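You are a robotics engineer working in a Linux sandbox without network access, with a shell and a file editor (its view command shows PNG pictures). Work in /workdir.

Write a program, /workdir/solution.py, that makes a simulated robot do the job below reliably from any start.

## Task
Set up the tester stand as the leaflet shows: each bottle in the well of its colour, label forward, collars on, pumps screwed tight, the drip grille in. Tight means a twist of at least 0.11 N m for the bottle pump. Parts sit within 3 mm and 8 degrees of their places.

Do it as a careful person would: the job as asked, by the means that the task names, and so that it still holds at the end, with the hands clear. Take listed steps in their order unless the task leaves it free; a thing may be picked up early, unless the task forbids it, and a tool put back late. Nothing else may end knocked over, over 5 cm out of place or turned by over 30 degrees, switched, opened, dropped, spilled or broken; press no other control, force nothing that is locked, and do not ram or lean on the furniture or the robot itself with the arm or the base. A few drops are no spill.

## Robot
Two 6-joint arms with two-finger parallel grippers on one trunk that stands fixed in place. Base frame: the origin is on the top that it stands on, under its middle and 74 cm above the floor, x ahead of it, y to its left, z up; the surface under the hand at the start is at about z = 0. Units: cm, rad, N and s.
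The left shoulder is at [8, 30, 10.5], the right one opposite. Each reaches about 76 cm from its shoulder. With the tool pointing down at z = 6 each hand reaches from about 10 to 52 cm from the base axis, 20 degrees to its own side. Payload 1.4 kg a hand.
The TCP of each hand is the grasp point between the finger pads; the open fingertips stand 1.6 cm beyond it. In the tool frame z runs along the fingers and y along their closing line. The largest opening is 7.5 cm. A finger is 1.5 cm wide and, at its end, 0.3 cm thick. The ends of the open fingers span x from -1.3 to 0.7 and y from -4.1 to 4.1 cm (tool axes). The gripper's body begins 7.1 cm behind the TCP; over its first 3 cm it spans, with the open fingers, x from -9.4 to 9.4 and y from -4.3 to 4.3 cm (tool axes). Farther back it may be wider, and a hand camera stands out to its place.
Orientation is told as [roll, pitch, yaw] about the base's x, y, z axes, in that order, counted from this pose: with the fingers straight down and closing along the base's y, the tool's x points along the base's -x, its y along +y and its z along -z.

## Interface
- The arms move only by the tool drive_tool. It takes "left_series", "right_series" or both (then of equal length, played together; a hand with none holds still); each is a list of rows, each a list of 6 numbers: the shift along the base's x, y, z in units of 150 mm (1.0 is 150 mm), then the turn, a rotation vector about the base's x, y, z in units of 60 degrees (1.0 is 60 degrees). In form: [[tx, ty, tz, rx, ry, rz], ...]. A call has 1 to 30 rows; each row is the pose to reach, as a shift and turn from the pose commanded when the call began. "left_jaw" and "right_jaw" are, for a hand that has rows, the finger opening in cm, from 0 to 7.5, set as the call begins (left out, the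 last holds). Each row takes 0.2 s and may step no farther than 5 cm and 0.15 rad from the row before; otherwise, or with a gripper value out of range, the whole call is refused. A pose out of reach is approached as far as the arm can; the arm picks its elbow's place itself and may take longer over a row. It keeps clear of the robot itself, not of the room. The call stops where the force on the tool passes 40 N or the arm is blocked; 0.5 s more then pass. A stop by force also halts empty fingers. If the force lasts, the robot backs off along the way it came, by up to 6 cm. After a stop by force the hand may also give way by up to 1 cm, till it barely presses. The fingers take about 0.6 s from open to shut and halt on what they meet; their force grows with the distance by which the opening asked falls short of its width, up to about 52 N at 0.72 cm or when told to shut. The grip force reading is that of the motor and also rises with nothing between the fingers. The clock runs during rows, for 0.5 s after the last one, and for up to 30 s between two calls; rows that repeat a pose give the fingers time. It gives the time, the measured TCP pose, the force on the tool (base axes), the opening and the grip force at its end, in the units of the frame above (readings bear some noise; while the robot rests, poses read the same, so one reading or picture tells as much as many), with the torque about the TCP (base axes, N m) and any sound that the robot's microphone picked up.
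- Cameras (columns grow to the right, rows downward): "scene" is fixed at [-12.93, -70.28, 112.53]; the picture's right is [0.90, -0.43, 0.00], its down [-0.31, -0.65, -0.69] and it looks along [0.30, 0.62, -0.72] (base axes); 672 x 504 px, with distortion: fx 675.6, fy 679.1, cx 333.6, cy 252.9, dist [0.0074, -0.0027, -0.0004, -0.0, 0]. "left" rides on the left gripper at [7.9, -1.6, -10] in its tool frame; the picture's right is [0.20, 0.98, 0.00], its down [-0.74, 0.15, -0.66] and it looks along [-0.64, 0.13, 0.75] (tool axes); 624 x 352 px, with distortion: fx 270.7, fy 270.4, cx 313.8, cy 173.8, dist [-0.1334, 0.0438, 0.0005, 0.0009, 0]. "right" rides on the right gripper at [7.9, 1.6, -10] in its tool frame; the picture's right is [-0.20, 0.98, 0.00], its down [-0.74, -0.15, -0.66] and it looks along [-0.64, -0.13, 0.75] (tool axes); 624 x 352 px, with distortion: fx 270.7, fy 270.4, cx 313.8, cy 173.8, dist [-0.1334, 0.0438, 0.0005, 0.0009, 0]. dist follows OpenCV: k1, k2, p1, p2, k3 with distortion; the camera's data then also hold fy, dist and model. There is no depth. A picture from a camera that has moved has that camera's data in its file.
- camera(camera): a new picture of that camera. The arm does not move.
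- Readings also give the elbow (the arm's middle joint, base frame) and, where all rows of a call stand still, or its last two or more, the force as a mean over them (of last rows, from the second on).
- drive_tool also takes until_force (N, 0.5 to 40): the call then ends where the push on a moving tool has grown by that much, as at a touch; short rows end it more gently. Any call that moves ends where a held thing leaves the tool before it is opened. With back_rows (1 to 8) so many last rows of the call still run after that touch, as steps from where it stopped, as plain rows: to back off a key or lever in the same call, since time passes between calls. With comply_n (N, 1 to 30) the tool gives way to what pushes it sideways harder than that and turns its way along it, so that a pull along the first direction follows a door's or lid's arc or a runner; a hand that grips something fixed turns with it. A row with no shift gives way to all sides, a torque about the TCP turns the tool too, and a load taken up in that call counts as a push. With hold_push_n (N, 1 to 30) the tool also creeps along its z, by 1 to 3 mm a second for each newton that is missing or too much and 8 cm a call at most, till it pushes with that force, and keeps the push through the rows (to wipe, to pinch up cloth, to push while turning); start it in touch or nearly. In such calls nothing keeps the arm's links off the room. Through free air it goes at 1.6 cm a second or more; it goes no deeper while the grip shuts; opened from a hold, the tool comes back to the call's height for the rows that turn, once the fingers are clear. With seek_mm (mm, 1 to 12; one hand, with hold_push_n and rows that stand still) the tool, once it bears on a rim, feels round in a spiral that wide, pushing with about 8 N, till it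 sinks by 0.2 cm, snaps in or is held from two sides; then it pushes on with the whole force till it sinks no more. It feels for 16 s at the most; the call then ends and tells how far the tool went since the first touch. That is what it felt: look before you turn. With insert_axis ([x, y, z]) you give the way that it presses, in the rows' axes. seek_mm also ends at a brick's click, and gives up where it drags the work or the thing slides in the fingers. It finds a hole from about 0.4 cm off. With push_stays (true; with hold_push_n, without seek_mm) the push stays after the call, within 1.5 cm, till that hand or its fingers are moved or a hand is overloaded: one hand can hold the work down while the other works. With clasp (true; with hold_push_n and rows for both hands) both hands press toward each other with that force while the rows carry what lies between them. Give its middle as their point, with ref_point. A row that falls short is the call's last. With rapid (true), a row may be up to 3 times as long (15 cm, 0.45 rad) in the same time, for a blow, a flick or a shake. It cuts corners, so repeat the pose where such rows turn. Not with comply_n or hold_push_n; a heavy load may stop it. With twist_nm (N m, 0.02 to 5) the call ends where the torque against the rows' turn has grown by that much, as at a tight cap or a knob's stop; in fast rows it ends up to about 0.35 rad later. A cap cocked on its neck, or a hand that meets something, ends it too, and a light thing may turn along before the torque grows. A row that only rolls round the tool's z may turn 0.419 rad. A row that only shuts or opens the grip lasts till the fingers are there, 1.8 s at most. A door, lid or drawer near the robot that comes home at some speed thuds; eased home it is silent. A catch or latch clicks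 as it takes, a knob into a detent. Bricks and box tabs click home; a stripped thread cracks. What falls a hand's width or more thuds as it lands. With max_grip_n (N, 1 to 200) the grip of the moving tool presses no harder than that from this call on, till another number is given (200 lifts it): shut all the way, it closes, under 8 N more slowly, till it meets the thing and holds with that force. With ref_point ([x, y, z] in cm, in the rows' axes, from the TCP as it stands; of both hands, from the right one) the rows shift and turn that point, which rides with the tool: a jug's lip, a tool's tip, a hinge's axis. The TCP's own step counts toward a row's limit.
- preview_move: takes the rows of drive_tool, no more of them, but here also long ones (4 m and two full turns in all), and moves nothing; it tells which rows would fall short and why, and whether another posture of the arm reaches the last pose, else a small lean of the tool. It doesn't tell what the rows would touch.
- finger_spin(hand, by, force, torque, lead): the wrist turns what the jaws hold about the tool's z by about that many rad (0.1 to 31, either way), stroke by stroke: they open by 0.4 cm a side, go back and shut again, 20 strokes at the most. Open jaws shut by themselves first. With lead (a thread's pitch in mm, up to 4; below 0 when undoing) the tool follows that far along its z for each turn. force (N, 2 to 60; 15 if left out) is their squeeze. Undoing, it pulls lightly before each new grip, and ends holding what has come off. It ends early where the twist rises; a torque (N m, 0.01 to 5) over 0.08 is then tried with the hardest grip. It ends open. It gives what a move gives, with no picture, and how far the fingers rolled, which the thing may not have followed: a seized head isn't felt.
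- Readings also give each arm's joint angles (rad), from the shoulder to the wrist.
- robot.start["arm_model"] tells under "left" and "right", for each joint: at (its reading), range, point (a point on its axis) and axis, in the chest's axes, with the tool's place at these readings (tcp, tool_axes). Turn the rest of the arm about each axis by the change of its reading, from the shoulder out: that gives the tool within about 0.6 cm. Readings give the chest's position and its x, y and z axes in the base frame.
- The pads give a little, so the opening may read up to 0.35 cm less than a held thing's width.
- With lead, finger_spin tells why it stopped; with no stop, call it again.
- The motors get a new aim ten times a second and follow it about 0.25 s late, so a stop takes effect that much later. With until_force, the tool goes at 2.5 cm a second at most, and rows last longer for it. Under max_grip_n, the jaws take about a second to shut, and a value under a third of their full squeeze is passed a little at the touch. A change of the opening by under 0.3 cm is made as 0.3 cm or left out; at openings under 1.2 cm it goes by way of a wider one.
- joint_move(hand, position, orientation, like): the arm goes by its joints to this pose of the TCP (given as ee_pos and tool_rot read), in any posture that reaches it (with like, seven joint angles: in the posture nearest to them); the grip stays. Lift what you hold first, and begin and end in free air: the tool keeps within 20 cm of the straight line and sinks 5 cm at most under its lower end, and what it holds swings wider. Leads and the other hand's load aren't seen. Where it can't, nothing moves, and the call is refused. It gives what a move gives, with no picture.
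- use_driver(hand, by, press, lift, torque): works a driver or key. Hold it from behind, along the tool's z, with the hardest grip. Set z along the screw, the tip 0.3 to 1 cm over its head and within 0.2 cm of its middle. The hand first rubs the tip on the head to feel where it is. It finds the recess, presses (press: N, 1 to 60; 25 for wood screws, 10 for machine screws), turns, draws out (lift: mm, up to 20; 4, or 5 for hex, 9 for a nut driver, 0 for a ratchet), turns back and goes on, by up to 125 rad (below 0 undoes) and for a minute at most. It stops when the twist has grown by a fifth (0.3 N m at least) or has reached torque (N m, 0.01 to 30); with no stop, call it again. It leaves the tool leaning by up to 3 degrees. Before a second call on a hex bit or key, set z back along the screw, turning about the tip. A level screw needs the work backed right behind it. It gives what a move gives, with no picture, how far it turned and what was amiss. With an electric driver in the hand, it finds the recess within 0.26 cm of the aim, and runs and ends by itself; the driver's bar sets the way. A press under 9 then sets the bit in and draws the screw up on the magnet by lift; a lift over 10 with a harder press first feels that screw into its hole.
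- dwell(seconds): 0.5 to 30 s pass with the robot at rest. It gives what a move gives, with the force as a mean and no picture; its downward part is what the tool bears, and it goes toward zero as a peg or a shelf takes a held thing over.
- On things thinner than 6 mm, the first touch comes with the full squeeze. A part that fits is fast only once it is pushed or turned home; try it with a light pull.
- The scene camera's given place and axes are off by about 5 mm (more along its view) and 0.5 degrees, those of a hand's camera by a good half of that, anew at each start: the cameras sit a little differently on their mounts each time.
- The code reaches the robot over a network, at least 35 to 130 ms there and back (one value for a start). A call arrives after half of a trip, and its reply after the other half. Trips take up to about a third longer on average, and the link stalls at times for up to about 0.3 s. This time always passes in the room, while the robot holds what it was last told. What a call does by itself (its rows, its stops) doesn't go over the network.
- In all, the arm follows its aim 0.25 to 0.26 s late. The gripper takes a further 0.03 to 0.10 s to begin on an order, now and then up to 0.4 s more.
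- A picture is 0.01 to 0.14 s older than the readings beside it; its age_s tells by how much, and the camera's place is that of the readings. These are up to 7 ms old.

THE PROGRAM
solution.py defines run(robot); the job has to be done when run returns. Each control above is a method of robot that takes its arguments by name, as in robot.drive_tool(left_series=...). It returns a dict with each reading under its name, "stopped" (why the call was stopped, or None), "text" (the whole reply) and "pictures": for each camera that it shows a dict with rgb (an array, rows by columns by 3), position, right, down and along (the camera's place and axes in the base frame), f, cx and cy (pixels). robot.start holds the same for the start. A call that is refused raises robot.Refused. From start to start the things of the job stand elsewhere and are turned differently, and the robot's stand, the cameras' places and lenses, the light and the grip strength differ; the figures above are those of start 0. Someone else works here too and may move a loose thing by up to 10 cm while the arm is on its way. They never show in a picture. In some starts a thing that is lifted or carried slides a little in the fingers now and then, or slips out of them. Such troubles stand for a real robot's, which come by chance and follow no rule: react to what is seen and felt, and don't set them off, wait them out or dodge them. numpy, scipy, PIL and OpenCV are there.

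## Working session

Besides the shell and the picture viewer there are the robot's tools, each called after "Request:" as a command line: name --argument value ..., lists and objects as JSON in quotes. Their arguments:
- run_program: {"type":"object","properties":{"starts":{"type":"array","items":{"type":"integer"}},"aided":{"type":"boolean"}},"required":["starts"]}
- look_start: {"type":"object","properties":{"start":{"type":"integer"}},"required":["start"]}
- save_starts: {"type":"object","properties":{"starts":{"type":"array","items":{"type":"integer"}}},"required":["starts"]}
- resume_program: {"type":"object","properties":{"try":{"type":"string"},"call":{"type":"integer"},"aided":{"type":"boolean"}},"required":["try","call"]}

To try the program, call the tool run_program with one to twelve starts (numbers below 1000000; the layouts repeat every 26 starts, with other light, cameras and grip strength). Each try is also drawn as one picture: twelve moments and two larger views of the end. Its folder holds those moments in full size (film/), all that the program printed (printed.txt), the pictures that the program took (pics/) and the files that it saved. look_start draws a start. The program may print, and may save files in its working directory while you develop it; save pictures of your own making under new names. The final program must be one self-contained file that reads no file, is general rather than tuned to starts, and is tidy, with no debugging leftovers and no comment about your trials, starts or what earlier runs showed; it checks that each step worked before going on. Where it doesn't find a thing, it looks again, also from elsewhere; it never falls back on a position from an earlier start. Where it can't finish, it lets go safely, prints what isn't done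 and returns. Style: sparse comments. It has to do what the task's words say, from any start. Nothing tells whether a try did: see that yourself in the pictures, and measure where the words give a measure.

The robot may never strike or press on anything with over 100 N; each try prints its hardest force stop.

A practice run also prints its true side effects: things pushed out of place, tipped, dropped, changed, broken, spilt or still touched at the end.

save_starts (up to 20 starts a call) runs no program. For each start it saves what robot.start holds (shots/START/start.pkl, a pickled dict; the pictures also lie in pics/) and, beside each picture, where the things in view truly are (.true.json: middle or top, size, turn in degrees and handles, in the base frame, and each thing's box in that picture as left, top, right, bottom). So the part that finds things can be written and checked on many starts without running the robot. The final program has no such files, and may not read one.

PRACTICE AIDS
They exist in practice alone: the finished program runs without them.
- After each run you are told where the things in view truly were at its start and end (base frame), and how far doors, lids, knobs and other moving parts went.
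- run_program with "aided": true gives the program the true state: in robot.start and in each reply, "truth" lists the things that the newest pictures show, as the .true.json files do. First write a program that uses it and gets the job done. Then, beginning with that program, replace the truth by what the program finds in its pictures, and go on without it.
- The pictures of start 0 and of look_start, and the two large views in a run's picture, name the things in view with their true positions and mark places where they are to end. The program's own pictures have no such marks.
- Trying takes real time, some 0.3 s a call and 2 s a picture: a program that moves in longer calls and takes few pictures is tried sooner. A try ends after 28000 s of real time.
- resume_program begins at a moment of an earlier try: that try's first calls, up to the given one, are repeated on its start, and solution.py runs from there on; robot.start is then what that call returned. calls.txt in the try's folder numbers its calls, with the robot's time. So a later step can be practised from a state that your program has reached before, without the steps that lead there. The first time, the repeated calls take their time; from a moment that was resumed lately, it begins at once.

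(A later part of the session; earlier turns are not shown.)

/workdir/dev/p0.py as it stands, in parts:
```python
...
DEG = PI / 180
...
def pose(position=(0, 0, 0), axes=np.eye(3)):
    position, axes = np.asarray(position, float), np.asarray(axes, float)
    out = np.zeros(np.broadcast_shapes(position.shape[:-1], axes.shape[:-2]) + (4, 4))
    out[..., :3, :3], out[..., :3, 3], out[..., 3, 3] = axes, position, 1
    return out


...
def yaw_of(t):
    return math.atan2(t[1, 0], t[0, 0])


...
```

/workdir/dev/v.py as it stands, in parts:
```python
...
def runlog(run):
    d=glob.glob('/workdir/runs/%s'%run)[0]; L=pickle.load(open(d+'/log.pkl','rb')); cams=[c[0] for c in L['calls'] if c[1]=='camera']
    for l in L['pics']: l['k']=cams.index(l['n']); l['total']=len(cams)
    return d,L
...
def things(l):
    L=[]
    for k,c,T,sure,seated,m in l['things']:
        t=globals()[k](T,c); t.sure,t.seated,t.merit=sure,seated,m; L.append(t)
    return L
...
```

Request:
run_program --starts '[77,25,51,2012,3002,3007,3032,3029,3010,3011,3012,3013]' --aided true

```text
start 77: the program ran to its end; ended at 1265 s after 761 calls; force stops 0; side effects: none; picture: runs/043_start77/film.png
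truly, at the start (base frame, cm): blue tester bottle middle [38.1, 55.3, 5.7], turned -176.0 degrees; orange tester bottle middle [54.9, 50.4, 5.7], turned 167.0 degrees; tester collar middle [47.3, 36.2, 0.5], turned 162.0 degrees; green tester bottle middle [37.2, 62.3, 5.7], turned 148.0 degrees; tester collar middle [18.5, -5.0, 0.5], turned -103.0 degrees; pink tester bottle middle [48.1, 18.1, 5.7], turned 157.0 degrees; tester collar middle [20.8, 16.6, 0.5], turned -60.0 degrees; drip grille middle [11.6, 54.5, 0.7], turned 66.0 degrees; bottle pump middle [38.7, -1.4, 2.2], turned 31.0 degrees; bottle pump middle [21.9, 14.7, 1.5], turned 18.0 degrees; bottle pump middle [24.3, 7.8, 1.5], turned 38.0 degrees; leaflet middle [63.9, 17.8, 13.3], turned -93.0 degrees
truly, at the end (base frame, cm): blue tester bottle middle [36.5, 35.3, 6.5], turned -92.0 degrees; tester collar middle [36.4, 35.3, 10.3], turned 72.0 degrees; orange tester bottle middle [36.5, 27.1, 6.5], turned -92.0 degrees; tester collar middle [36.4, 10.7, 10.3], turned 24.0 degrees; green tester bottle middle [36.5, 18.9, 6.5], turned -92.0 degrees; tester collar middle [36.5, 27.1, 10.3], turned -104.0 degrees; pink tester bottle middle [36.5, 10.7, 6.5], turned -92.0 degrees; tester collar middle [36.6, 18.9, 10.3], turned 16.0 degrees; drip grille middle [30.2, 22.9, 3.3], turned -90.0 degrees; bottle pump middle [37.2, 27.4, 9.3], turned 114.0 degrees; bottle pump middle [36.4, 36.0, 9.3], turned -172.0 degrees; bottle pump middle [36.8, 11.4, 9.3], turned 157.0 degrees; bottle pump middle [35.8, 18.8, 9.3], turned -82.0 degrees; detangler middle [17.5, -70.5, 4.0], turned -80.0 degrees; gift tray middle [31.5, -75.0, 1.8], turned -90.0 degrees; bath foam middle [9.5, -75.5, 4.0], turned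 -85.0 degrees
The tester stand is set up. troubles 4 crash 0 t 1265 wall 1568 cpu 204

start 25: the program ran to its end; ended at 1407 s after 904 calls; force stops 0; side effects: none; picture: runs/043_start25/film.png
truly, at the start (base frame, cm): blue tester bottle middle [38.1, 55.3, 5.7], turned -176.0 degrees; tester collar middle [21.1, 26.1, 0.5], turned 59.0 degrees; orange tester bottle middle [54.9, 50.4, 5.7], turned 167.0 degrees; tester collar middle [47.3, 36.2, 0.5], turned 162.0 degrees; green tester bottle middle [37.2, 62.3, 5.7], turned 148.0 degrees; tester collar middle [18.5, -5.0, 0.5], turned -103.0 degrees; pink tester bottle middle [48.1, 18.1, 5.7], turned 157.0 degrees; tester collar middle [20.8, 16.6, 0.5], turned -60.0 degrees; drip grille middle [11.6, 54.5, 0.7], turned 66.0 degrees; bottle pump middle [38.7, -1.4, 2.2], turned 31.0 degrees; bottle pump middle [21.9, 14.7, 1.5], turned 18.0 degrees; bottle pump middle [24.3, 7.8, 1.5], turned 38.0 degrees; bottle pump middle [27.1, -22.6, 1.5], turned -147.0 degrees; leaflet middle [63.9, 17.8, 13.3], turned -93.0 degrees
truly, at the end (base frame, cm): blue tester bottle middle [36.5, 35.3, 6.5], turned -92.0 degrees; tester collar middle [36.5, 35.3, 10.3], turned 71.0 degrees; orange tester bottle middle [36.5, 27.1, 6.5], turned -92.0 degrees; tester collar middle [36.4, 10.6, 10.3], turned 15.0 degrees; green tester bottle middle [36.5, 18.9, 6.5], turned -92.0 degrees; tester collar middle [36.6, 27.0, 10.3], turned -105.0 degrees; pink tester bottle middle [36.5, 10.7, 6.5], turned -92.0 degrees; tester collar middle [36.5, 19.0, 10.3], turned 31.0 degrees; drip grille middle [30.2, 23.0, 3.3], turned 90.0 degrees; bottle pump middle [36.5, 27.8, 9.3], turned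 176.0 degrees; bottle pump middle [36.8, 19.6, 9.3], turned 158.0 degrees; bottle pump middle [36.3, 36.0, 9.3], turned -167.0 degrees; bottle pump middle [37.2, 10.6, 9.3], turned 83.0 degrees; detangler middle [17.5, -70.5, 4.0], turned -80.0 degrees; gift tray middle [31.5, -75.0, 1.8], turned -90.0 degrees; bath foam middle [9.5, -75.5, 4.0], turned -85.0 degrees
The tester stand is set up. troubles 8 crash 0 t 1406 wall 1744 cpu 223

start 51: the program ran to its end; ended at 1303 s after 766 calls; force stops 0; side effects: none; picture: runs/043_start51/film.png
truly, at the start (base frame, cm): blue tester bottle middle [38.1, 55.3, 5.7], turned -176.0 degrees; orange tester bottle middle [54.9, 50.4, 5.7], turned 167.0 degrees; tester collar middle [47.3, 36.2, 0.5], turned 162.0 degrees; green tester bottle middle [37.2, 62.3, 5.7], turned 148.0 degrees; tester collar middle [18.5, -5.0, 0.5], turned -103.0 degrees; pink tester bottle middle [48.1, 18.1, 5.7], turned 157.0 degrees; tester collar middle [20.8, 16.6, 0.5], turned -60.0 degrees; drip grille middle [11.6, 54.5, 0.7], turned 66.0 degrees; bottle pump middle [38.7, -1.4, 2.2], turned 31.0 degrees; bottle pump middle [21.9, 14.7, 1.5], turned 18.0 degrees; bottle pump middle [24.3, 7.8, 1.5], turned 38.0 degrees; bottle pump middle [27.1, -22.6, 1.5], turned -147.0 degrees; leaflet middle [63.9, 17.8, 13.3], turned -93.0 degrees
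truly, at the end (base frame, cm): blue tester bottle middle [36.5, 35.3, 6.5], turned -92.0 degrees; tester collar middle [36.5, 35.3, 10.3], turned 27.0 degrees; orange tester bottle middle [36.5, 27.1, 6.5], turned -92.0 degrees; tester collar middle [36.5, 18.9, 10.3], turned 101.0 degrees; green tester bottle middle [36.5, 18.9, 6.5], turned -92.0 degrees; tester collar middle [36.6, 27.1, 10.3], turned -16.0 degrees; pink tester bottle middle [36.5, 10.7, 6.5], turned -92.0 degrees; tester collar middle [36.5, 10.7, 10.3], turned -48.0 degrees; drip grille middle [30.2, 23.1, 3.3], turned -90.0 degrees; bottle pump middle [37.1, 35.7, 9.3], turned 126.0 degrees; bottle pump middle [36.7, 19.6, 9.3], turned 160.0 degrees; bottle pump middle [37.1, 27.5, 9.3], turned 124.0 degrees; bottle pump middle [37.2, 10.7, 9.3], turned 94.0 degrees; detangler middle [17.5, -70.5, 4.0], turned -80.0 degrees; gift tray middle [31.5, -75.0, 1.8], turned -90.0 degrees; bath foam middle [9.5, -75.5, 4.0], turned -85.0 degrees
The tester stand is set up. troubles 5 crash 0 t 1302 wall 1553 cpu 169

start 2012: the program ran to its end; ended at 2001 s after 1047 calls; force stops 0; side effects: none; picture: runs/043_start2012/film.png
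truly, at the start (base frame, cm): blue tester bottle middle [50.1, 31.3, 5.7], turned -146.0 degrees; tester collar middle [30.4, 47.3, 0.5], turned -12.0 degrees; orange tester bottle middle [50.9, 52.4, 5.7], turned 79.0 degrees; tester collar middle [13.7, 10.7, 0.5], turned 0.0 degrees; green tester bottle middle [30.2, 34.5, 5.7], turned -65.0 degrees; tester collar middle [43.6, -5.9, 0.5], turned -47.0 degrees; pink tester bottle middle [43.0, 0.9, 5.7], turned 81.0 degrees; tester collar middle [41.1, -12.3, 0.5], turned -89.0 degrees; drip grille middle [17.6, 39.2, 0.7], turned 79.0 degrees; bottle pump middle [15.8, -20.4, 1.5], turned -10.0 degrees; bottle pump middle [36.2, -21.5, 1.5], turned -14.0 degrees; bottle pump middle [22.2, -7.6, 1.5], turned 17.0 degrees; bottle pump middle [31.3, -12.5, 1.5], turned 73.0 degrees; leaflet middle [59.1, -5.5, 13.3], turned -94.0 degrees; sealed cotton pads carton middle [63.0, 62.0, 4.5], turned -89.0 degrees
truly, at the end (base frame, cm): blue tester bottle middle [31.5, 20.3, 6.5], turned -92.0 degrees; tester collar middle [31.5, 12.1, 10.3], turned -45.0 degrees; orange tester bottle middle [31.5, 12.1, 6.5], turned -92.0 degrees; tester collar middle [31.4, 3.9, 10.3], turned 55.0 degrees; green tester bottle middle [31.5, 3.9, 6.5], turned -92.0 degrees; tester collar middle [31.6, 20.3, 10.3], turned -51.0 degrees; pink tester bottle middle [31.5, -4.3, 6.5], turned -92.0 degrees; tester collar middle [31.5, -4.2, 10.3], turned -20.0 degrees; drip grille middle [25.2, 8.0, 3.3], turned -90.0 degrees; bottle pump middle [31.8, 12.8, 9.3], turned 158.0 degrees; bottle pump middle [31.7, 19.6, 9.3], turned 14.0 degrees; bottle pump middle [32.1, -3.9, 9.3], turned 128.0 degrees; bottle pump middle [31.4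, 4.6, 9.3], turned -173.0 degrees; detangler middle [12.5, -85.5, 4.0], turned -80.0 degrees; sealed cotton pads carton middle [63.0, 62.0, 4.5], turned -89.0 degrees
The tester stand is set up. troubles 26 crash 0 t 2001 wall 2170 cpu 310

start 3002: the program ran to its end; ended at 1225 s after 782 calls; force stops 0; side effects: none; picture: runs/043_start3002/film.png
truly, at the start (base frame, cm): blue tester bottle middle [26.3, 9.1, 5.7], turned 9.0 degrees; tester collar middle [46.7, -5.6, 0.5], turned -132.0 degrees; orange tester bottle middle [34.1, 16.1, 5.7], turned -2.0 degrees; tester collar middle [15.5, 8.5, 0.5], turned 62.0 degrees; green tester bottle middle [43.9, 13.7, 5.7], turned -153.0 degrees; tester collar middle [12.8, -52.6, 0.5], turned -56.0 degrees; pink tester bottle middle [14.5, 0.1, 5.7], turned 177.0 degrees; tester collar middle [12.8, -23.3, 0.5], turned 149.0 degrees; drip grille middle [28.8, 36.7, 0.7], turned 64.0 degrees; bottle pump middle [46.9, -28.5, 1.5], turned 163.0 degrees; bottle pump middle [37.5, -32.5, 1.9], turned 101.0 degrees; bottle pump middle [23.0, -27.1, 1.5], turned 153.0 degrees; bottle pump middle [44.6, -36.3, 1.6], turned -138.0 degrees; leaflet middle [65.9, -22.5, 13.3], turned -89.0 degrees; sealed cotton pads carton middle [68.0, 42.0, 4.5], turned -89.0 degrees
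truly, at the end (base frame, cm): blue tester bottle middle [36.5, 0.3, 6.5], turned -92.0 degrees; tester collar middle [36.5, -16.1, 10.3], turned 149.0 degrees; orange tester bottle middle [36.5, -7.9, 6.5], turned -92.0 degrees; tester collar middle [36.5, -24.4, 10.3], turned -31.0 degrees; green tester bottle middle [36.5, -16.1, 6.5], turned -92.0 degrees; tester collar middle [36.5, -7.8, 10.3], turned 30.0 degrees; pink tester bottle middle [36.5, -24.3, 6.5], turned -92.0 degrees; tester collar middle [36.5, 0.3, 10.3], turned -79.0 degrees; drip grille middle [30.2, -12.0, 3.3], turned -90.0 degrees; bottle pump middle [36.8, -7.2, 9.3], turned 155.0 degrees; bottle pump middle [37.1, -23.9, 9.3], turned 121.0 degrees; bottle pump middle [37.0, 0.8, 9.3], turned 133.0 degrees; bottle pump middle [37.0, -15.5, 9.3], turned 140.0 degrees
The tester stand is set up. troubles 6 crash 0 t 1224 wall 1508 cpu 136

start 3007: the program ran to its end; ended at 1067 s after 727 calls; force stops 0; side effects: none; picture: runs/043_start3007/film.png
truly, at the start (base frame, cm): blue tester bottle middle [47.5, 3.2, 5.7], turned 152.0 degrees; tester collar middle [43.6, -26.8, 0.5], turned -59.0 degrees; orange tester bottle middle [36.9, -2.3, 5.7], turned -136.0 degrees; tester collar middle [46.1, -35.2, 0.5], turned 109.0 degrees; green tester bottle middle [31.3, 10.3, 5.7], turned 39.0 degrees; tester collar middle [46.5, -41.2, 0.5], turned 18.0 degrees; pink tester bottle middle [12.5, -13.7, 5.7], turned 4.0 degrees; tester collar middle [6.9, -62.6, 0.5], turned 143.0 degrees; drip grille middle [21.0, 4.9, 0.7], turned -87.0 degrees; bottle pump middle [20.6, -37.0, 1.5], turned 142.0 degrees; bottle pump middle [23.5, -46.3, 1.5], turned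 162.0 degrees; bottle pump middle [39.9, -51.2, 1.5], turned -133.0 degrees; bottle pump middle [20.9, -62.4, 1.5], turned -43.0 degrees; leaflet middle [62.8, -25.8, 13.3], turned -90.0 degrees; sealed cotton pads carton middle [68.0, 27.0, 4.5], turned -89.0 degrees; sealed tint gloves carton middle [68.0, 55.0, 4.5], turned -82.0 degrees
truly, at the end (base frame, cm): blue tester bottle middle [36.5, -14.7, 6.5], turned -91.0 degrees; tester collar middle [36.5, -14.7, 10.3], turned -90.0 degrees; orange tester bottle middle [36.5, -22.9, 6.5], turned -92.0 degrees; tester collar middle [36.5, -22.9, 10.3], turned 177.0 degrees; green tester bottle middle [36.5, -31.1, 6.5], turned -92.0 degrees; tester collar middle [36.5, -39.2, 10.3], turned 75.0 degrees; pink tester bottle middle [36.5, -39.3, 6.5], turned -91.0 degrees; tester collar middle [36.5, -31.1, 10.3], turned -113.0 degrees; drip grille middle [30.2, -27.0, 3.3], turned -90.0 degrees; bottle pump middle [36.6, -38.6, 9.3], turned 171.0 degrees; bottle pump middle [37.0, -22.4, 9.3], turned 141.0 degrees; bottle pump middle [36.4, -30.4, 9.3], turned -175.0 degrees; bottle pump middle [36.7, -14.0, 9.3], turned 159.0 degrees
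The tester stand is set up. troubles 1 crash 0 t 1066 wall 1346 cpu 106

start 3032: the program ran to its end; ended at 42 s after 21 calls; force stops 0; side effects: none; picture: runs/043_start3032/film.png
truly, at the start (base frame, cm): blue tester bottle middle [79.2, 40.0, 5.7], turned 15.0 degrees; tester collar middle [22.4, 30.5, 0.5], turned -27.0 degrees; orange tester bottle middle [79.0, 13.6, 5.7], turned -177.0 degrees; tester collar middle [31.8, 28.5, 0.5], turned 99.0 degrees; green tester bottle middle [70.9, 23.3, 5.7], turned 112.0 degrees; tester collar middle [57.2, 8.5, 0.5], turned -157.0 degrees; pink tester bottle middle [62.5, 32.7, 5.7], turned -3.0 degrees; tester collar middle [46.1, 6.1, 0.5], turned -154.0 degrees; drip grille middle [46.7, 52.6, 0.7], turned 43.0 degrees; bottle pump middle [31.4, 27.1, 1.5], turned 59.0 degrees; bottle pump middle [55.4, 8.3, 1.9], turned -46.0 degrees; bottle pump middle [5.2, 11.3, 1.5], turned 92.0 degrees; bottle pump middle [29.0, -1.6, 1.5], turned 9.0 degrees; leaflet middle [53.0, -16.0, 13.3], turned -138.0 degrees
truly, at the end (base frame, cm): blue tester bottle middle [79.2, 40.0, 5.7], turned 15.0 degrees; tester collar middle [22.4, 30.5, 0.5], turned -27.0 degrees; orange tester bottle middle [79.0, 13.6, 5.7], turned -177.0 degrees; tester collar middle [31.8, 28.5, 0.5], turned 99.0 degrees; green tester bottle middle [70.9, 23.3, 5.7], turned 112.0 degrees; pink tester bottle middle [62.5, 32.7, 5.7], turned -3.0 degrees; tester collar middle [46.1, 6.1, 0.5], turned -154.0 degrees; drip grille middle [46.7, 52.6, 0.7], turned 43.0 degrees; bottle pump middle [55.4, 8.3, 1.9], turned -46.0 degrees; bottle pump middle [5.2, 11.3, 1.5], turned 92.0 degrees; bottle pump middle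 [29.0, -1.6, 1.5], turned 9.0 degrees; leaflet middle [53.0, -16.0, 13.3], turned -138.0 degrees; gift tray middle [-30.8, -54.1, 1.8], turned -135.0 degrees
Not done: 4 pump(s) not in place troubles 4 crash 0 t 41 wall 92 cpu 14

start 3029: the program ran to its end; ended at 1840 s after 1038 calls; force stops 0; side effects: none; picture: runs/043_start3029/film.png
truly, at the start (base frame, cm): blue tester bottle middle [15.1, 18.5, 5.7], turned -103.0 degrees; tester collar middle [12.4, 8.6, 0.5], turned 168.0 degrees; orange tester bottle middle [27.2, -5.0, 5.7], turned 94.0 degrees; tester collar middle [41.2, 7.1, 0.5], turned -138.0 degrees; green tester bottle middle [20.9, -0.3, 5.7], turned 174.0 degrees; tester collar middle [46.4, -5.1, 0.5], turned -24.0 degrees; pink tester bottle middle [34.8, 17.0, 5.7], turned -167.0 degrees; tester collar middle [32.4, -34.7, 0.5], turned 123.0 degrees; drip grille middle [15.3, -23.6, 0.7], turned 133.0 degrees; bottle pump middle [37.7, -39.4, 1.5], turned 65.0 degrees; bottle pump middle [54.4, 1.1, 2.2], turned -139.0 degrees; bottle pump middle [46.9, -30.7, 1.5], turned 25.0 degrees; sealed cotton pads carton middle [29.0, 46.0, 4.5], turned -44.0 degrees; leaflet middle [64.0, 5.3, 13.3], turned -49.0 degrees
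truly, at the end (base frame, cm): blue tester bottle middle [36.2, -5.8, 6.5], turned -47.0 degrees; tester collar middle [47.8, -17.4, 10.3], turned -29.0 degrees; orange tester bottle middle [42.0, -11.6, 6.5], turned -47.0 degrees; tester collar middle [42.0, -11.6, 10.3], turned -141.0 degrees; green tester bottle middle [47.8, -17.4, 6.5], turned -47.0 degrees; tester collar middle [53.5, -23.2, 10.3], turned 1.0 degrees; pink tester bottle middle [53.6, -23.2, 6.5], turned -47.0 degrees; tester collar middle [36.2, -5.8, 10.3], turned -151.0 degrees; drip grille middle [40.4, -18.9, 3.3], turned -45.0 degrees; bottle pump middle [36.5, -5.1, 9.3], turned 160.0 degrees; bottle pump middle [48.5, -17.7, 9.3], turned 65.0 degrees; bottle pump middle [42.5, -11.1, 9.3], turned 139.0 degrees; bottle pump middle [53.5, -22.5, 9.3], turned -175.0 degrees; sealed cotton pads carton middle [29.0, 46.0, 4.5], turned -44.0 degrees
The tester stand is set up. troubles 7 crash 0 t 1839 wall 2004 cpu 252

start 3010: the program ran to its end; ended at 1200 s after 735 calls; force stops 0; side effects: none; picture: runs/043_start3010/film.png
truly, at the start (base frame, cm): blue tester bottle middle [46.8, 26.8, 5.7], turned 148.0 degrees; tester collar middle [13.6, 20.3, 0.5], turned 26.0 degrees; orange tester bottle middle [28.9, 39.6, 5.7], turned 109.0 degrees; tester collar middle [43.1, 9.7, 0.5], turned -99.0 degrees; green tester bottle middle [45.5, 18.4, 5.7], turned -38.0 degrees; tester collar middle [31.0, -8.0, 0.5], turned -31.0 degrees; pink tester bottle middle [24.7, 58.3, 5.7], turned 6.0 degrees; tester collar middle [14.7, 12.6, 0.5], turned 172.0 degrees; drip grille middle [14.1, 39.7, 0.7], turned -90.0 degrees; bottle pump middle [17.7, 0.0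, 1.5], turned -104.0 degrees; bottle pump middle [47.1, 16.8, 1.6], turned -14.0 degrees; bottle pump middle [48.7, -2.5, 1.5], turned 128.0 degrees; bottle pump middle [14.1, -13.5, 1.5], turned 76.0 degrees; leaflet middle [64.5, 9.6, 13.3], turned -95.0 degrees
truly, at the end (base frame, cm): blue tester bottle middle [36.5, 25.3, 6.5], turned -92.0 degrees; tester collar middle [36.5, 25.3, 10.3], turned 60.0 degrees; orange tester bottle middle [36.5, 17.1, 6.5], turned -92.0 degrees; tester collar middle [36.5, 17.1, 10.3], turned -57.0 degrees; green tester bottle middle [36.5, 8.9, 6.5], turned -92.0 degrees; tester collar middle [36.5, 0.8, 10.3], turned 88.0 degrees; pink tester bottle middle [36.5, 0.7, 6.5], turned -92.0 degrees; tester collar middle [36.5, 8.9, 10.3], turned -147.0 degrees; drip grille middle [30.2, 13.0, 3.3], turned -90.0 degrees; bottle pump middle [36.9, 1.3, 9.3], turned 142.0 degrees; bottle pump middle [36.7, 16.4, 9.3], turned 17.0 degrees; bottle pump middle [37.1, 25.7, 9.3], turned 118.0 degrees; bottle pump middle [36.6, 9.6, 9.3], turned 170.0 degrees; detangler middle [17.5, -80.5, 4.0], turned -80.0 degrees; gift tray middle [31.5, -85.0, 1.8], turned -90.0 degrees; bath foam middle [9.5, -85.5, 4.0], turned -85.0 degrees
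The tester stand is set up. troubles 6 crash 0 t 1200 wall 1491 cpu 136

start 3011: the program ran to its end; ended at 1185 s after 738 calls; force stops 0; side effects: none; picture: runs/043_start3011/film.png
truly, at the start (base frame, cm): blue tester bottle middle [34.0, 19.4, 5.7], turned -35.0 degrees; tester collar middle [25.5, -25.9, 0.5], turned -37.0 degrees; orange tester bottle middle [45.9, -6.5, 5.7], turned -145.0 degrees; tester collar middle [47.5, 15.0, 0.5], turned -114.0 degrees; green tester bottle middle [46.4, 2.8, 5.7], turned -132.0 degrees; tester collar middle [8.6, -9.9, 0.5], turned 86.0 degrees; pink tester bottle middle [43.5, 22.3, 5.7], turned -161.0 degrees; tester collar middle [40.9, -29.0, 0.5], turned -64.0 degrees; drip grille middle [24.5, 28.5, 0.7], turned -93.0 degrees; bottle pump middle [48.2, -34.0, 1.5], turned -39.0 degrees; bottle pump middle [26.1, -27.2, 4.0], turned -171.0 degrees; bottle pump middle [20.9, -20.8, 1.5], turned -149.0 degrees; leaflet middle [64.0, -11.6, 13.3], turned -87.0 degrees; sealed cotton pads carton middle [68.0, 47.0, 4.5], turned -89.0 degrees
truly, at the end (base frame, cm): blue tester bottle middle [36.5, 5.3, 6.5], turned -92.0 degrees; tester collar middle [36.4, -2.8, 10.3], turned -35.0 degrees; orange tester bottle middle [36.5, -2.9, 6.5], turned -91.0 degrees; tester collar middle [36.4, 5.3, 10.3], turned 167.0 degrees; green tester bottle middle [36.5, -11.1, 6.5], turned -92.0 degrees; tester collar middle [36.5, -11.1, 10.3], turned 39.0 degrees; pink tester bottle middle [36.5, -19.3, 6.5], turned -92.0 degrees; tester collar middle [36.5, -19.2, 10.3], turned 146.0 degrees; drip grille middle [30.3, -6.9, 3.3], turned -90.0 degrees; bottle pump middle [36.6, -2.2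, 9.3], turned 173.0 degrees; bottle pump middle [37.0, -18.8, 9.3], turned 130.0 degrees; bottle pump middle [36.9, -10.5, 9.3], turned 143.0 degrees; bottle pump middle [36.5, 6.0, 9.3], turned -176.0 degrees
The tester stand is set up. troubles 1 crash 0 t 1185 wall 1448 cpu 107

start 3012: the program ran to its end; ended at 3935 s after 1975 calls; force stops 0; side effects: none; picture: runs/043_start3012/film.png
truly, at the start (base frame, cm): blue tester bottle middle [40.0, 21.9, 5.7], turned -71.0 degrees; tester collar middle [17.0, -35.6, 0.5], turned -126.0 degrees; orange tester bottle middle [36.6, 10.4, 5.7], turned -62.0 degrees; tester collar middle [22.1, -8.6, 0.5], turned -46.0 degrees; green tester bottle middle [50.9, 0.1, 5.7], turned 112.0 degrees; tester collar middle [21.8, -19.1, 0.5], turned -44.0 degrees; pink tester bottle middle [40.9, -1.5, 5.7], turned 175.0 degrees; tester collar middle [49.8, -25.5, 0.5], turned -53.0 degrees; drip grille middle [21.4, 10.6, 0.7], turned 88.0 degrees; bottle pump middle [54.1, -14.0, 1.3], turned -20.0 degrees; bottle pump middle [39.4, -68.9, 1.5], turned -143.0 degrees; bottle pump middle [50.6, -17.9, 1.7], turned -45.0 degrees; bottle pump middle [53.2, -28.9, 1.6], turned -46.0 degrees; leaflet middle [65.8, -18.4, 13.3], turned -92.0 degrees; sealed cotton pads carton middle [68.0, 32.0, 4.5], turned -89.0 degrees; sealed tint gloves carton middle [68.0, 60.0, 4.5], turned -82.0 degrees
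truly, at the end (base frame, cm): blue tester bottle middle [36.5, -9.7, 6.5], turned -90.0 degrees; tester collar middle [38.8, -41.8, 1.7], turned 125.0 degrees; orange tester bottle middle [36.4, -17.8, 6.5], turned -90.0 degrees; tester collar middle [36.4, -9.7, 10.3], turned -31.0 degrees; green tester bottle middle [36.5, -26.1, 6.5], turned -90.0 degrees; tester collar middle [36.5, -26.1, 10.3], turned -26.0 degrees; pink tester bottle middle [36.5, -34.4, 6.5], turned -90.0 degrees; tester collar middle [36.4, -34.3, 10.3], turned -144.0 degrees; drip grille middle [30.2, -22.0, 3.3], turned 90.0 degrees; bottle pump middle [54.0, -14.0, 1.3], turned -20.0 degrees; bottle pump middle [39.4, -68.9, 1.5], turned -143.0 degrees; bottle pump middle [50.4, -17.8, 1.5], turned -6.0 degrees; bottle pump middle [53.1, -28.8, 1.5], turned -45.0 degrees; small mirror middle [45.5, 72.8, 4.7], turned -110.0 degrees
Not done: 4 pump(s) not in place troubles 42 crash 0 t 3934 wall 3211 cpu 381

start 3013: the program ran to its end; ended at 1217 s after 764 calls; force stops 0; side effects: none; picture: runs/043_start3013/film.png
truly, at the start (base frame, cm): blue tester bottle middle [14.0, 18.7, 5.7], turned 23.0 degrees; tester collar middle [46.7, 16.8, 0.5], turned -89.0 degrees; orange tester bottle middle [33.7, 27.7, 5.7], turned 42.0 degrees; tester collar middle [49.9, -11.6, 0.5], turned -120.0 degrees; green tester bottle middle [44.8, 29.3, 5.7], turned -70.0 degrees; tester collar middle [40.3, -20.1, 0.5], turned 78.0 degrees; pink tester bottle middle [40.2, 45.7, 5.7], turned -112.0 degrees; tester collar middle [49.7, 1.9, 0.5], turned 148.0 degrees; drip grille middle [24.4, 31.3, 0.7], turned -95.0 degrees; bottle pump middle [22.0, 2.8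, 1.5], turned 169.0 degrees; bottle pump middle [14.8, -12.7, 1.5], turned 42.0 degrees; bottle pump middle [18.6, -23.8, 1.5], turned 125.0 degrees; bottle pump middle [43.8, -9.2, 2.2], turned -7.0 degrees; leaflet middle [66.0, -0.7, 13.3], turned -92.0 degrees; sealed cotton pads carton middle [68.0, 57.0, 4.5], turned -89.0 degrees
truly, at the end (base frame, cm): blue tester bottle middle [36.5, 15.3, 6.5], turned -92.0 degrees; tester collar middle [36.5, 7.0, 10.3], turned -137.0 degrees; orange tester bottle middle [36.5, 7.1, 6.5], turned -91.0 degrees; tester collar middle [36.5, -9.3, 10.3], turned -76.0 degrees; green tester bottle middle [36.5, -1.1, 6.5], turned -92.0 degrees; tester collar middle [36.5, -1.1, 10.3], turned -47.0 degrees; pink tester bottle middle [36.5, -9.3, 6.5], turned -92.0 degrees; tester collar middle [36.4, 15.3, 10.3], turned 147.0 degrees; drip grille middle [30.2, 3.0, 3.3], turned -90.0 degrees; bottle pump middle [36.4, 7.8, 9.3], turned -169.0 degrees; bottle pump middle [36.7, 16.0, 9.3], turned 160.0 degrees; bottle pump middle [37.1, -8.9, 9.3], turned 122.0 degrees; bottle pump middle [36.0, -0.6, 9.3], turned -133.0 degrees
The tester stand is set up. troubles 2 crash 0 t 1217 wall 1446 cpu 116
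```

```bash
cd /workdir/dev; cat ../runs/043_start3032/out.txt | cut -c1-200 | head -30; echo; grep -n -i "collar\|TROUBLE" ../runs/043_start3012/out.txt | cut -c1-130 | head -60
```

```text
no free place to look from
#21 TROUBLE no free place to look from 
no free place to look from
#21 TROUBLE no free place to look from 
no free place to look from
#21 TROUBLE no free place to look from 
no free place to look from
#21 TROUBLE no free place to look from 
Not done: 1 grille(s) not in place
Not done: 4 bottle(s) not in place
Not done: 4 collar(s) not in place
Not done: 4 pump(s) not in place

44:#223 PICK collar right cost 4.6 lean 20 open 5.9 FINAL [22. -9.  0.] t 350
46:#231 PUT collar right cost 0.5 lean 20 open 5.7 FINAL t 360
50:#255   SEAT collar True (-0.18 -0.10 0.10|-1.3 2.4 -1.0)
51:#255 PICK collar right cost 4.8 lean 20 open 5.9 FINAL [ 22. -19.  -0.] t 383
53:#265 PUT collar right cost 0.5 lean 20 open 5.8 FINAL t 395
57:#279   SEAT collar True (-0.08 0.04 0.06|0.8 2.2 -0.2)
58:#279 PICK collar right cost 5.0 lean 20 open 5.9 FINAL [ 50. -25.  -0.] t 409
60:the collar can't be taken as planned
61:#281 TROUBLE the collar can't be taken as planned 
62:#281 PICK collar right cost 5.2 lean -20 open 5.9 FINAL [ 17. -36.   0.] t 413
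64:#290 PUT collar right cost 0.8 lean -20 open 5.8 FINAL t 426
68:#320   SEAT collar None (0.00 0.00 0.00|0.0 0.0 0.0)
69:#322   SEAT collar None (0.00 0.00 0.00|0.0 0.0 0.0)
70:#324   SEAT collar None (0.00 0.00 0.00|0.0 0.0 0.0)
71:#324   doubt collar [ 36. -34.  10.]
72:the collar is not in its seat
73:#324 TROUBLE the collar is not in its seat 
74:#341 PICK collar right cost 7.9 lean 10 open 5.9 FINAL [ 50. -25.   0.] t 501
76:#352 PUT collar right cost 0.9 lean 10 open 5.7 FINAL t 520
80:#364   SEAT collar True (-0.01 -0.02 -0.08|-1.4 0.2 0.2)
81:#401   SEAT collar None (0.00 0.00 0.00|0.0 0.0 0.0)
82:#403   SEAT collar None (0.00 0.00 0.00|0.0 0.0 0.0)
83:#405   SEAT collar None (0.00 0.00 0.00|0.0 0.0 0.0)
84:#405   doubt collar [ 36. -18.  10.]
85:no collar can be taken
86:#405 TROUBLE no collar can be taken 
87:#441   SEAT collar None (0.00 0.00 0.00|0.0 0.0 0.0)
88:#443   SEAT collar None (0.00 0.00 0.00|0.0 0.0 0.0)
89:#445   SEAT collar None (0.00 0.00 0.00|0.0 0.0 0.0)
90:#445   doubt collar [ 36. -18.  10.]
91:no collar can be taken
92:#445 TROUBLE no collar can be taken 
93:#481   SEAT collar None (0.00 0.00 0.00|0.0 0.0 0.0)
94:#483   SEAT collar None (0.00 0.00 0.00|0.0 0.0 0.0)
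95:#485   SEAT collar None (0.00 0.00 0.00|0.0 0.0 0.0)
96:#485   doubt collar [ 36. -18.  10.]
97:no collar can be taken
98:#485 TROUBLE no collar can be taken 
99:#519   SEAT collar None (0.00 0.00 0.00|0.0 0.0 0.0)
100:#521   SEAT collar None (0.00 0.00 0.00|0.0 0.0 0.0)
101:#523   SEAT collar None (0.00 0.00 0.00|0.0 0.0 0.0)
102:#523   doubt collar [ 36. -18.  10.]
103:no collar can be taken
104:#523 TROUBLE no collar can be taken 
105:#562   SEAT collar None (0.00 0.00 0.00|0.0 0.0 0.0)
106:#564   SEAT collar None (0.00 0.00 0.00|0.0 0.0 0.0)
107:#566   SEAT collar None (0.00 0.00 0.00|0.0 0.0 0.0)
108:#566   doubt collar [ 36. -18.  10.]
109:no collar can be taken
110:#566 TROUBLE no collar can be taken 
111:#605   SEAT collar None (0.00 0.00 0.00|0.0 0.0 0.0)
112:#608   SEAT collar None (0.00 0.00 0.00|0.0 0.0 0.0)
113:#610   SEAT collar None (0.00 0.00 0.00|0.0 0.0 0.0)
114:#610   doubt collar [ 36. -18.  10.]
115:no collar can be taken
116:#610 TROUBLE no collar can be taken 
117:#644   SEAT collar None (0.00 0.00 0.00|0.0 0.0 0.0)
118:#647   SEAT collar None (0.00 0.00 0.00|0.0 0.0 0.0)
119:#649   SEAT collar None (0.00 0.00 0.00|0.0 0.0 0.0)
120:#649   doubt collar [ 36. -18.  10.]
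```

```bash
cd /workdir/dev; sed -n '/def find_stand/,/def get_bearings/p' p7.py; sed -n '/def locate_stand\|def stand_guesses\|def guess_stand/,/^def /p' p5.py | head -60; cat p3.py | sed -n 60,128p
```

```text
    def find_stand(self):
        """Goes by the scene camera, the arms swung out of its view; where the stand stays hidden, by the hands' own."""
        fits, pictures = [], list(self.firsts)
        for arm in self.arms.values():
            arm.glide([self.resting(arm, 0.0)], jaw=7.5)
        for swings in ((0.8, 0.8), (1.6, 1.6), (0.0, 0.0), (1.6, -0.5), (-0.5, 1.6), (0.8, 0.8)):
            for arm, swing in sorted(zip(self.arms.values(), swings), key=lambda item: -item[1]):
                arm.glide([self.resting(arm, swing)])
                arm.parked = swing == 0.8
            fits.append(spot_stand(self.look("scene")))
            if fits[-1].quality > 0.42 and fits[-1].share > 0.8:
                break
            pictures += [self.look(hand) for hand, swing in zip(HANDS, swings) if swing <= 0]
        if max(fit.quality * fit.share for fit in fits) < 0.2:
            fits = [fit for fit in map(spot_stand, pictures) if fit.quality > 0.55 and fit.share > 0.25]
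        if not fits:
            raise Trouble("the stand is not in sight")
        place = max(fits, key=lambda fit: fit.quality * fit.share).pose
        self.stand = Stand(flat(*place[:2, 3], yaw_of(place)))
        self.stand.sure, self.calibration.origin = True, self.stand.pose

    def read_tags(self, picture):
        """Notes the colours of the tags in front of the wells; the wells get theirs once three are plain."""
        uv = picture.project(carry(self.stand.pose, Stand.TAGS[:, None] + grid([-1.5, -0.5, 0.5, 1.5], [0], [0])))
        self.tags += [(sample(picture.mask(colour), uv) * picture.shows(uv)).mean(1) for colour in COLOURS]
        order = max(itertools.permutations(range(4)), key=lambda order: self.tags[order, range(4)].sum())
        if (self.tags[order, range(4)] > 0.6 * self.tags.sum(0) + 0.2).sum() >= 3:
            self.stand.colours = [COLOURS[k] for k in order]

    def get_bearings(self):
        joints = slopes[:, self.PARTS[camera] + 6:][:, :6] * self.PLAY
        return joints @ joints.T + self.FLOOR

    def see_fingers(self, hand, pictures):
        """Finds the camera's mount from pictures of the open, empty fingers."""
        k, given = self.PARTS[hand], self.given[hand]
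        places = [picture.pose for picture in pictures]
        masks = [picture.hidden for picture in pictures]
        for picture in pictures:
            picture.pose, picture.hidden = given, np.zeros_like(picture.hidden)
        slopes = np.array([displacement(np.eye(4), given @ inv(nudged(given, 1e-4 * e))) / 1e-4 for e in np.eye(6)]).T
        spread = slopes @ np.diag(self.SPREAD[k:k + 6] ** 2) @ slopes.T
        fit = Fit(lambda edges: draw_fingers(edges, pictures[0].width), np.eye(4), pictures, spread, (16, 10, 6, 3, 2, 2))
        for picture, place, mask in zip(pictures, places, masks):
            picture.pose, picture.hidden = place, mask
        if fit.quality > 0.35:
            information = slopes.T @ fit.information @ slopes / max(1.0, fit.support / 80)
            self.anchors[0][k:k + 6] = step_between(given, inv(fit.pose) @ given)
            self.anchors[1][k:k + 6, k:k + 6] = information + np.diag(self.SPREAD[k:k + 6] ** -2)
            self.solve()
        return fit.quality > 0.35

    def see_stand(self, picture, draw, covers=None):
        """Fits the stand in a picture, learns from it and sets the picture's pose to match."""
        camera, q = picture.camera, picture.q
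        picture.pose = self.camera(camera, q)
        start, slopes = self.slopes(camera, q, picture.pose)
        noise = self.noise(camera, slopes)
        spread = slopes @ self.covariance @ slopes.T + 4 * noise
        root = np.linalg.cholesky(spread)
        marks = Stand.TAGS
        uv = picture.project(carry(start, marks))
        if not picture.shows(uv).any():
            return False
        doubt = math.sqrt(sum(np.mean(norm(picture.project(carry(displaced(start, d), marks)) - uv)[picture.shows(uv)] ** 2)
                              for d in root.T))
        reaches = [r for r in (26, 16, 10, 6) if r < 3.5 * doubt] + [4, 3, 2, 2]
        best, random = None, np.random.default_rng(0)
        for attempt in range(16 if doubt > 14 else 6 if doubt > 4 else 1):
            guess = displaced(start, root @ random.normal(size=6) * (attempt > 0))
            fit = Fit(draw, guess, [picture], spread, reaches, start, covers)
            best = fit if best is None or fit.support > best.support else best
            if best.quality > 0.7:
                break
        if best.support < (50 if doubt > 6 else 20) or best.quality < (0.5 if doubt > 6 else 0.35) or best.strain > 5:
            return False
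        blur = np.linalg.inv(best.information + 1e-3 * np.linalg.inv(spread))
        measured = displaced(start, (spread + blur) @ np.linalg.solve(spread, displacement(start, best.pose)))
        self.sightings.append((camera, q, picture.pose, measured, np.linalg.inv(blur + noise)))
        self.solve()
        picture.pose = self.stand() @ inv(best.pose) @ picture.pose
        return True

    def solve(self):
        for _ in range(2):
            centre, stiffness = self.anchors
            stiffness, pull = stiffness.copy(), stiffness @ (self.x - centre)
            for camera in ("left", "right", "scene"):
                own = [s[1:] for s in self.sightings if s[0] == camera][-1 if camera == "scene" else -60:]
                if own:
                    q, assumed, measured, weight = map(np.array, zip(*own))
                    here, slopes = self.slopes(camera, q, assumed)
                    miss = displacement(measured, here)
                    if len(own) > 4:
                        weight = weight / (1 + np.einsum("ni,nij,nj->n", miss, weight, miss) / 25)[:, None, None]
                    stiffness += np.einsum("nia,nij,njb->ab", slopes, weight, slopes, optimize=True)
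                    pull += np.einsum("nia,nij,nj->a", slopes, weight, miss)
            self.covariance = np.linalg.inv(stiffness)
            self.x = self.x - self.covariance @ pull
```

View /workdir/runs/043_start3032/film.png

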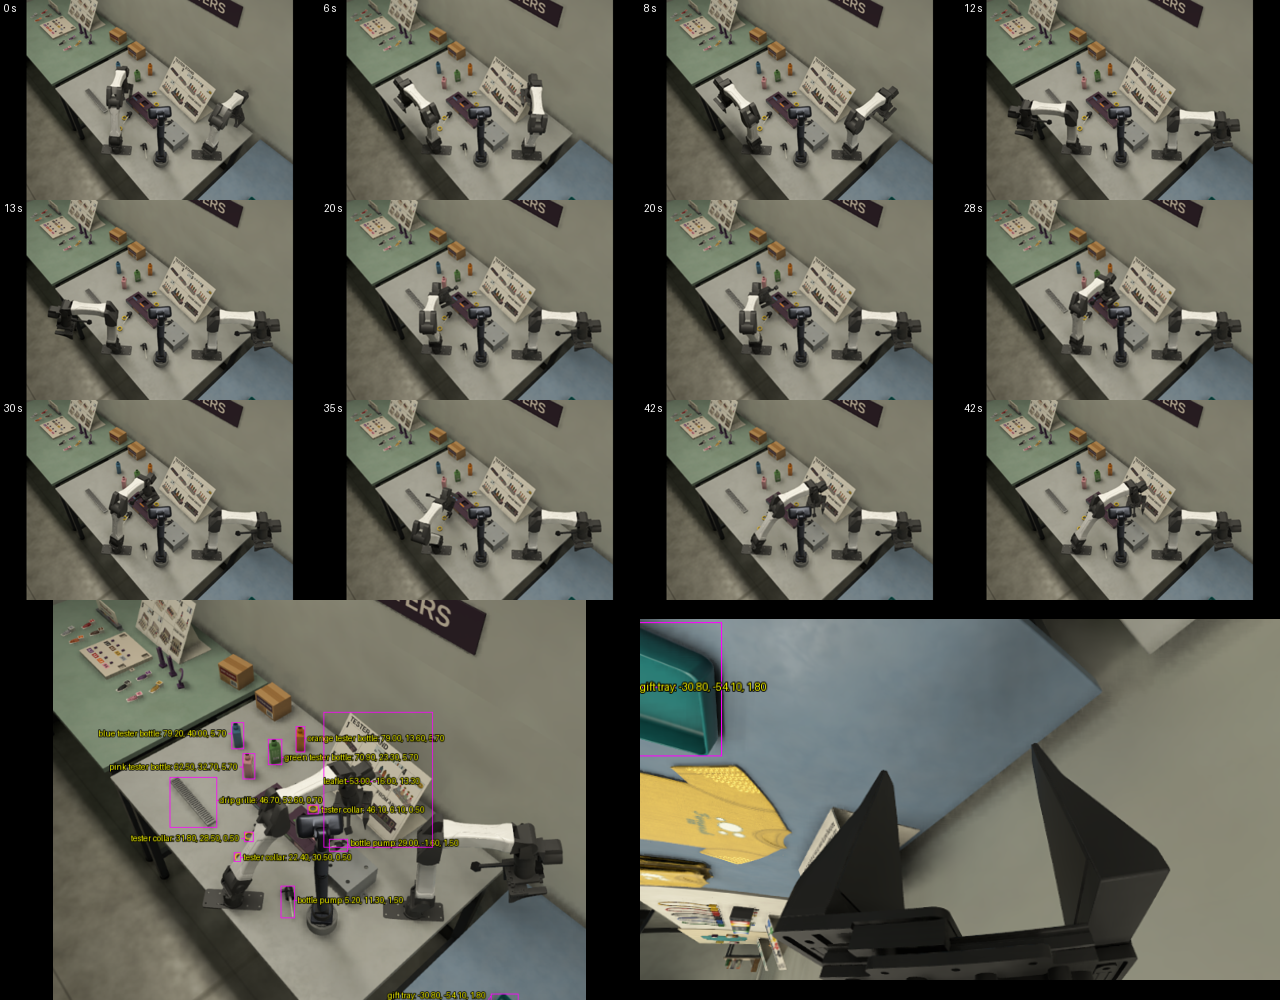

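```bash
cd /workdir/dev; cat smoke.py; cat > /tmp/a1.py <<'EOF'
from v import *
d,L=runlog('043_start3032'); l=L['pics'][-1]; TH=things(l)
for t in TH[:5]: print(t,t.pose[:3,3].round(1),round(yaw_of(t.pose)/DEG))
print([(p['n'],p['cam'],p['stand']) for p in L['pics']])
EOF
PYTHONPATH=.:$PYTHONPATH python /tmp/a1.py; sed -n 62,74p ../runs/043_start3012/out.txt; PYTHONPATH=.:$PYTHONPATH python - <<'EOF'
from v import *
d,L=runlog('043_start3012')
last=None
for l in L['pics']:
    if l['truth'] and l['n']>285 and l['n']<420:
        c=[(x['centre'],x['yaw'],x['tilt']) for x in l['truth'] if 'collar' in x['name'] and not (abs(x['centre'][2]-10.3)<.1 and abs(x['centre'][0]-36.5)<.3)]
        if c!=last: print(l['n'],l['cam'],c)
        last=c
EOF
```

```text
from lib import *
import sys,traceback
class Ref(Exception): pass
class R:
    Refused=Ref
    def __init__(s,st): s.start=st; s.n=0
    def drive_tool(s,**k):
        s.n+=1
        if s.n>int(sys.argv[2]): raise SystemExit('enough')
        return dict(s.start,stopped=None)
    def camera(s,camera): return dict(s.start,stopped=None)
st=pickle.load(open(f'../shots/{sys.argv[1]}/start.pkl','rb'))
j=Job(R(st)); j.get_bearings(); print(j.stand.pose[:3,3],yaw_of(j.stand.pose)/DEG,j.fixtures[0].pose[:3,3],[(str(t),t.sure) for t in j.things])
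j.calibrate_both()
stand [40.4 13.6  0. ] -134
leaflet [ 53.7 -16.2   0. ] -138
rack [16.8 -8.2  0. ] -134
wall [ 70.6 -15.9   0. ] -134
cartons [102.8  29.5   0. ] -134
[(5, 'scene', False), (8, 'scene', False), (11, 'scene', False), (14, 'left', True), (16, 'left', True), (17, 'scene', False), (19, 'left', True), (21, 'left', True)]
#281 PICK collar right cost 5.2 lean -20 open 5.9 FINAL [ 17. -36.   0.] t 413
#290   held w 3.45 q 0.93 (0.03 0.03 -0.01|0.0 0.0 -0.3)
#290 PUT collar right cost 0.8 lean -20 open 5.8 FINAL t 426
#314   hover (0.08 -0.02 -0.12|-0.2 -0.1 -0.3)  err (-0.70 -0.17 0.41|0.3 -0.4 -0.1)
#315   sink 1.6 True (0.04 0.28 1.83|0.9 -0.3 0.1) [0.7, 0.9, 3.9]
#317   sink 0.2 False (-0.03 0.38 1.79|1.8 -0.1 0.0) [-0.3, 1.3, 10.0]
#320   SEAT collar None (0.00 0.00 0.00|0.0 0.0 0.0)
#322   SEAT collar None (0.00 0.00 0.00|0.0 0.0 0.0)
#324   SEAT collar None (0.00 0.00 0.00|0.0 0.0 0.0)
#324   doubt collar [ 36. -34.  10.]
the collar is not in its seat
#324 TROUBLE the collar is not in its seat 
#341 PICK collar right cost 7.9 lean 10 open 5.9 FINAL [ 50. -25.   0.] t 501
290 right [([17.0, -35.7, 4.3], -126.0, 0), ([49.8, -25.5, 0.5], -53.0, 0)]
293 right [([36.3, -34.3, 13.6], 81.0, 1), ([49.8, -25.5, 0.5], -53.0, 0)]
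295 right [([36.5, -34.7, 14.1], 81.0, 2), ([49.8, -25.5, 0.5], -53.0, 0)]
300 right [([36.1, -34.9, 13.4], 81.0, 0), ([49.8, -25.5, 0.5], -53.0, 0)]
305 right [([36.1, -34.6, 13.4], 81.0, 0), ([49.8, -25.5, 0.5], -53.0, 0)]
310 right [([36.4, -34.5, 13.4], 81.0, 1), ([49.8, -25.5, 0.5], -53.0, 0)]
320 right [([38.8, -41.8, 1.7], 125.0, 90), ([49.8, -25.5, 0.5], -53.0, 0)]
352 right [([38.8, -41.8, 1.7], 125.0, 90), ([49.7, -25.5, 4.0], -54.0, 0)]
354 right [([38.8, -41.8, 1.7], 125.0, 90), ([36.7, -34.4, 13.7], -144.0, 0)]
356 right [([38.8, -41.8, 1.7], 125.0, 90), ([36.6, -34.3, 13.1], -144.0, 0)]
359 right [([38.8, -41.8, 1.7], 125.0, 90), ([36.5, -34.3, 13.2], -144.0, 1)]
364 right [([38.8, -41.8, 1.7], 125.0, 90)]
```

```bash
cd /workdir/dev; python v.py 043_start3012 1 291 298 303 314 320 324 328 1975
```

```text
(no output)
```

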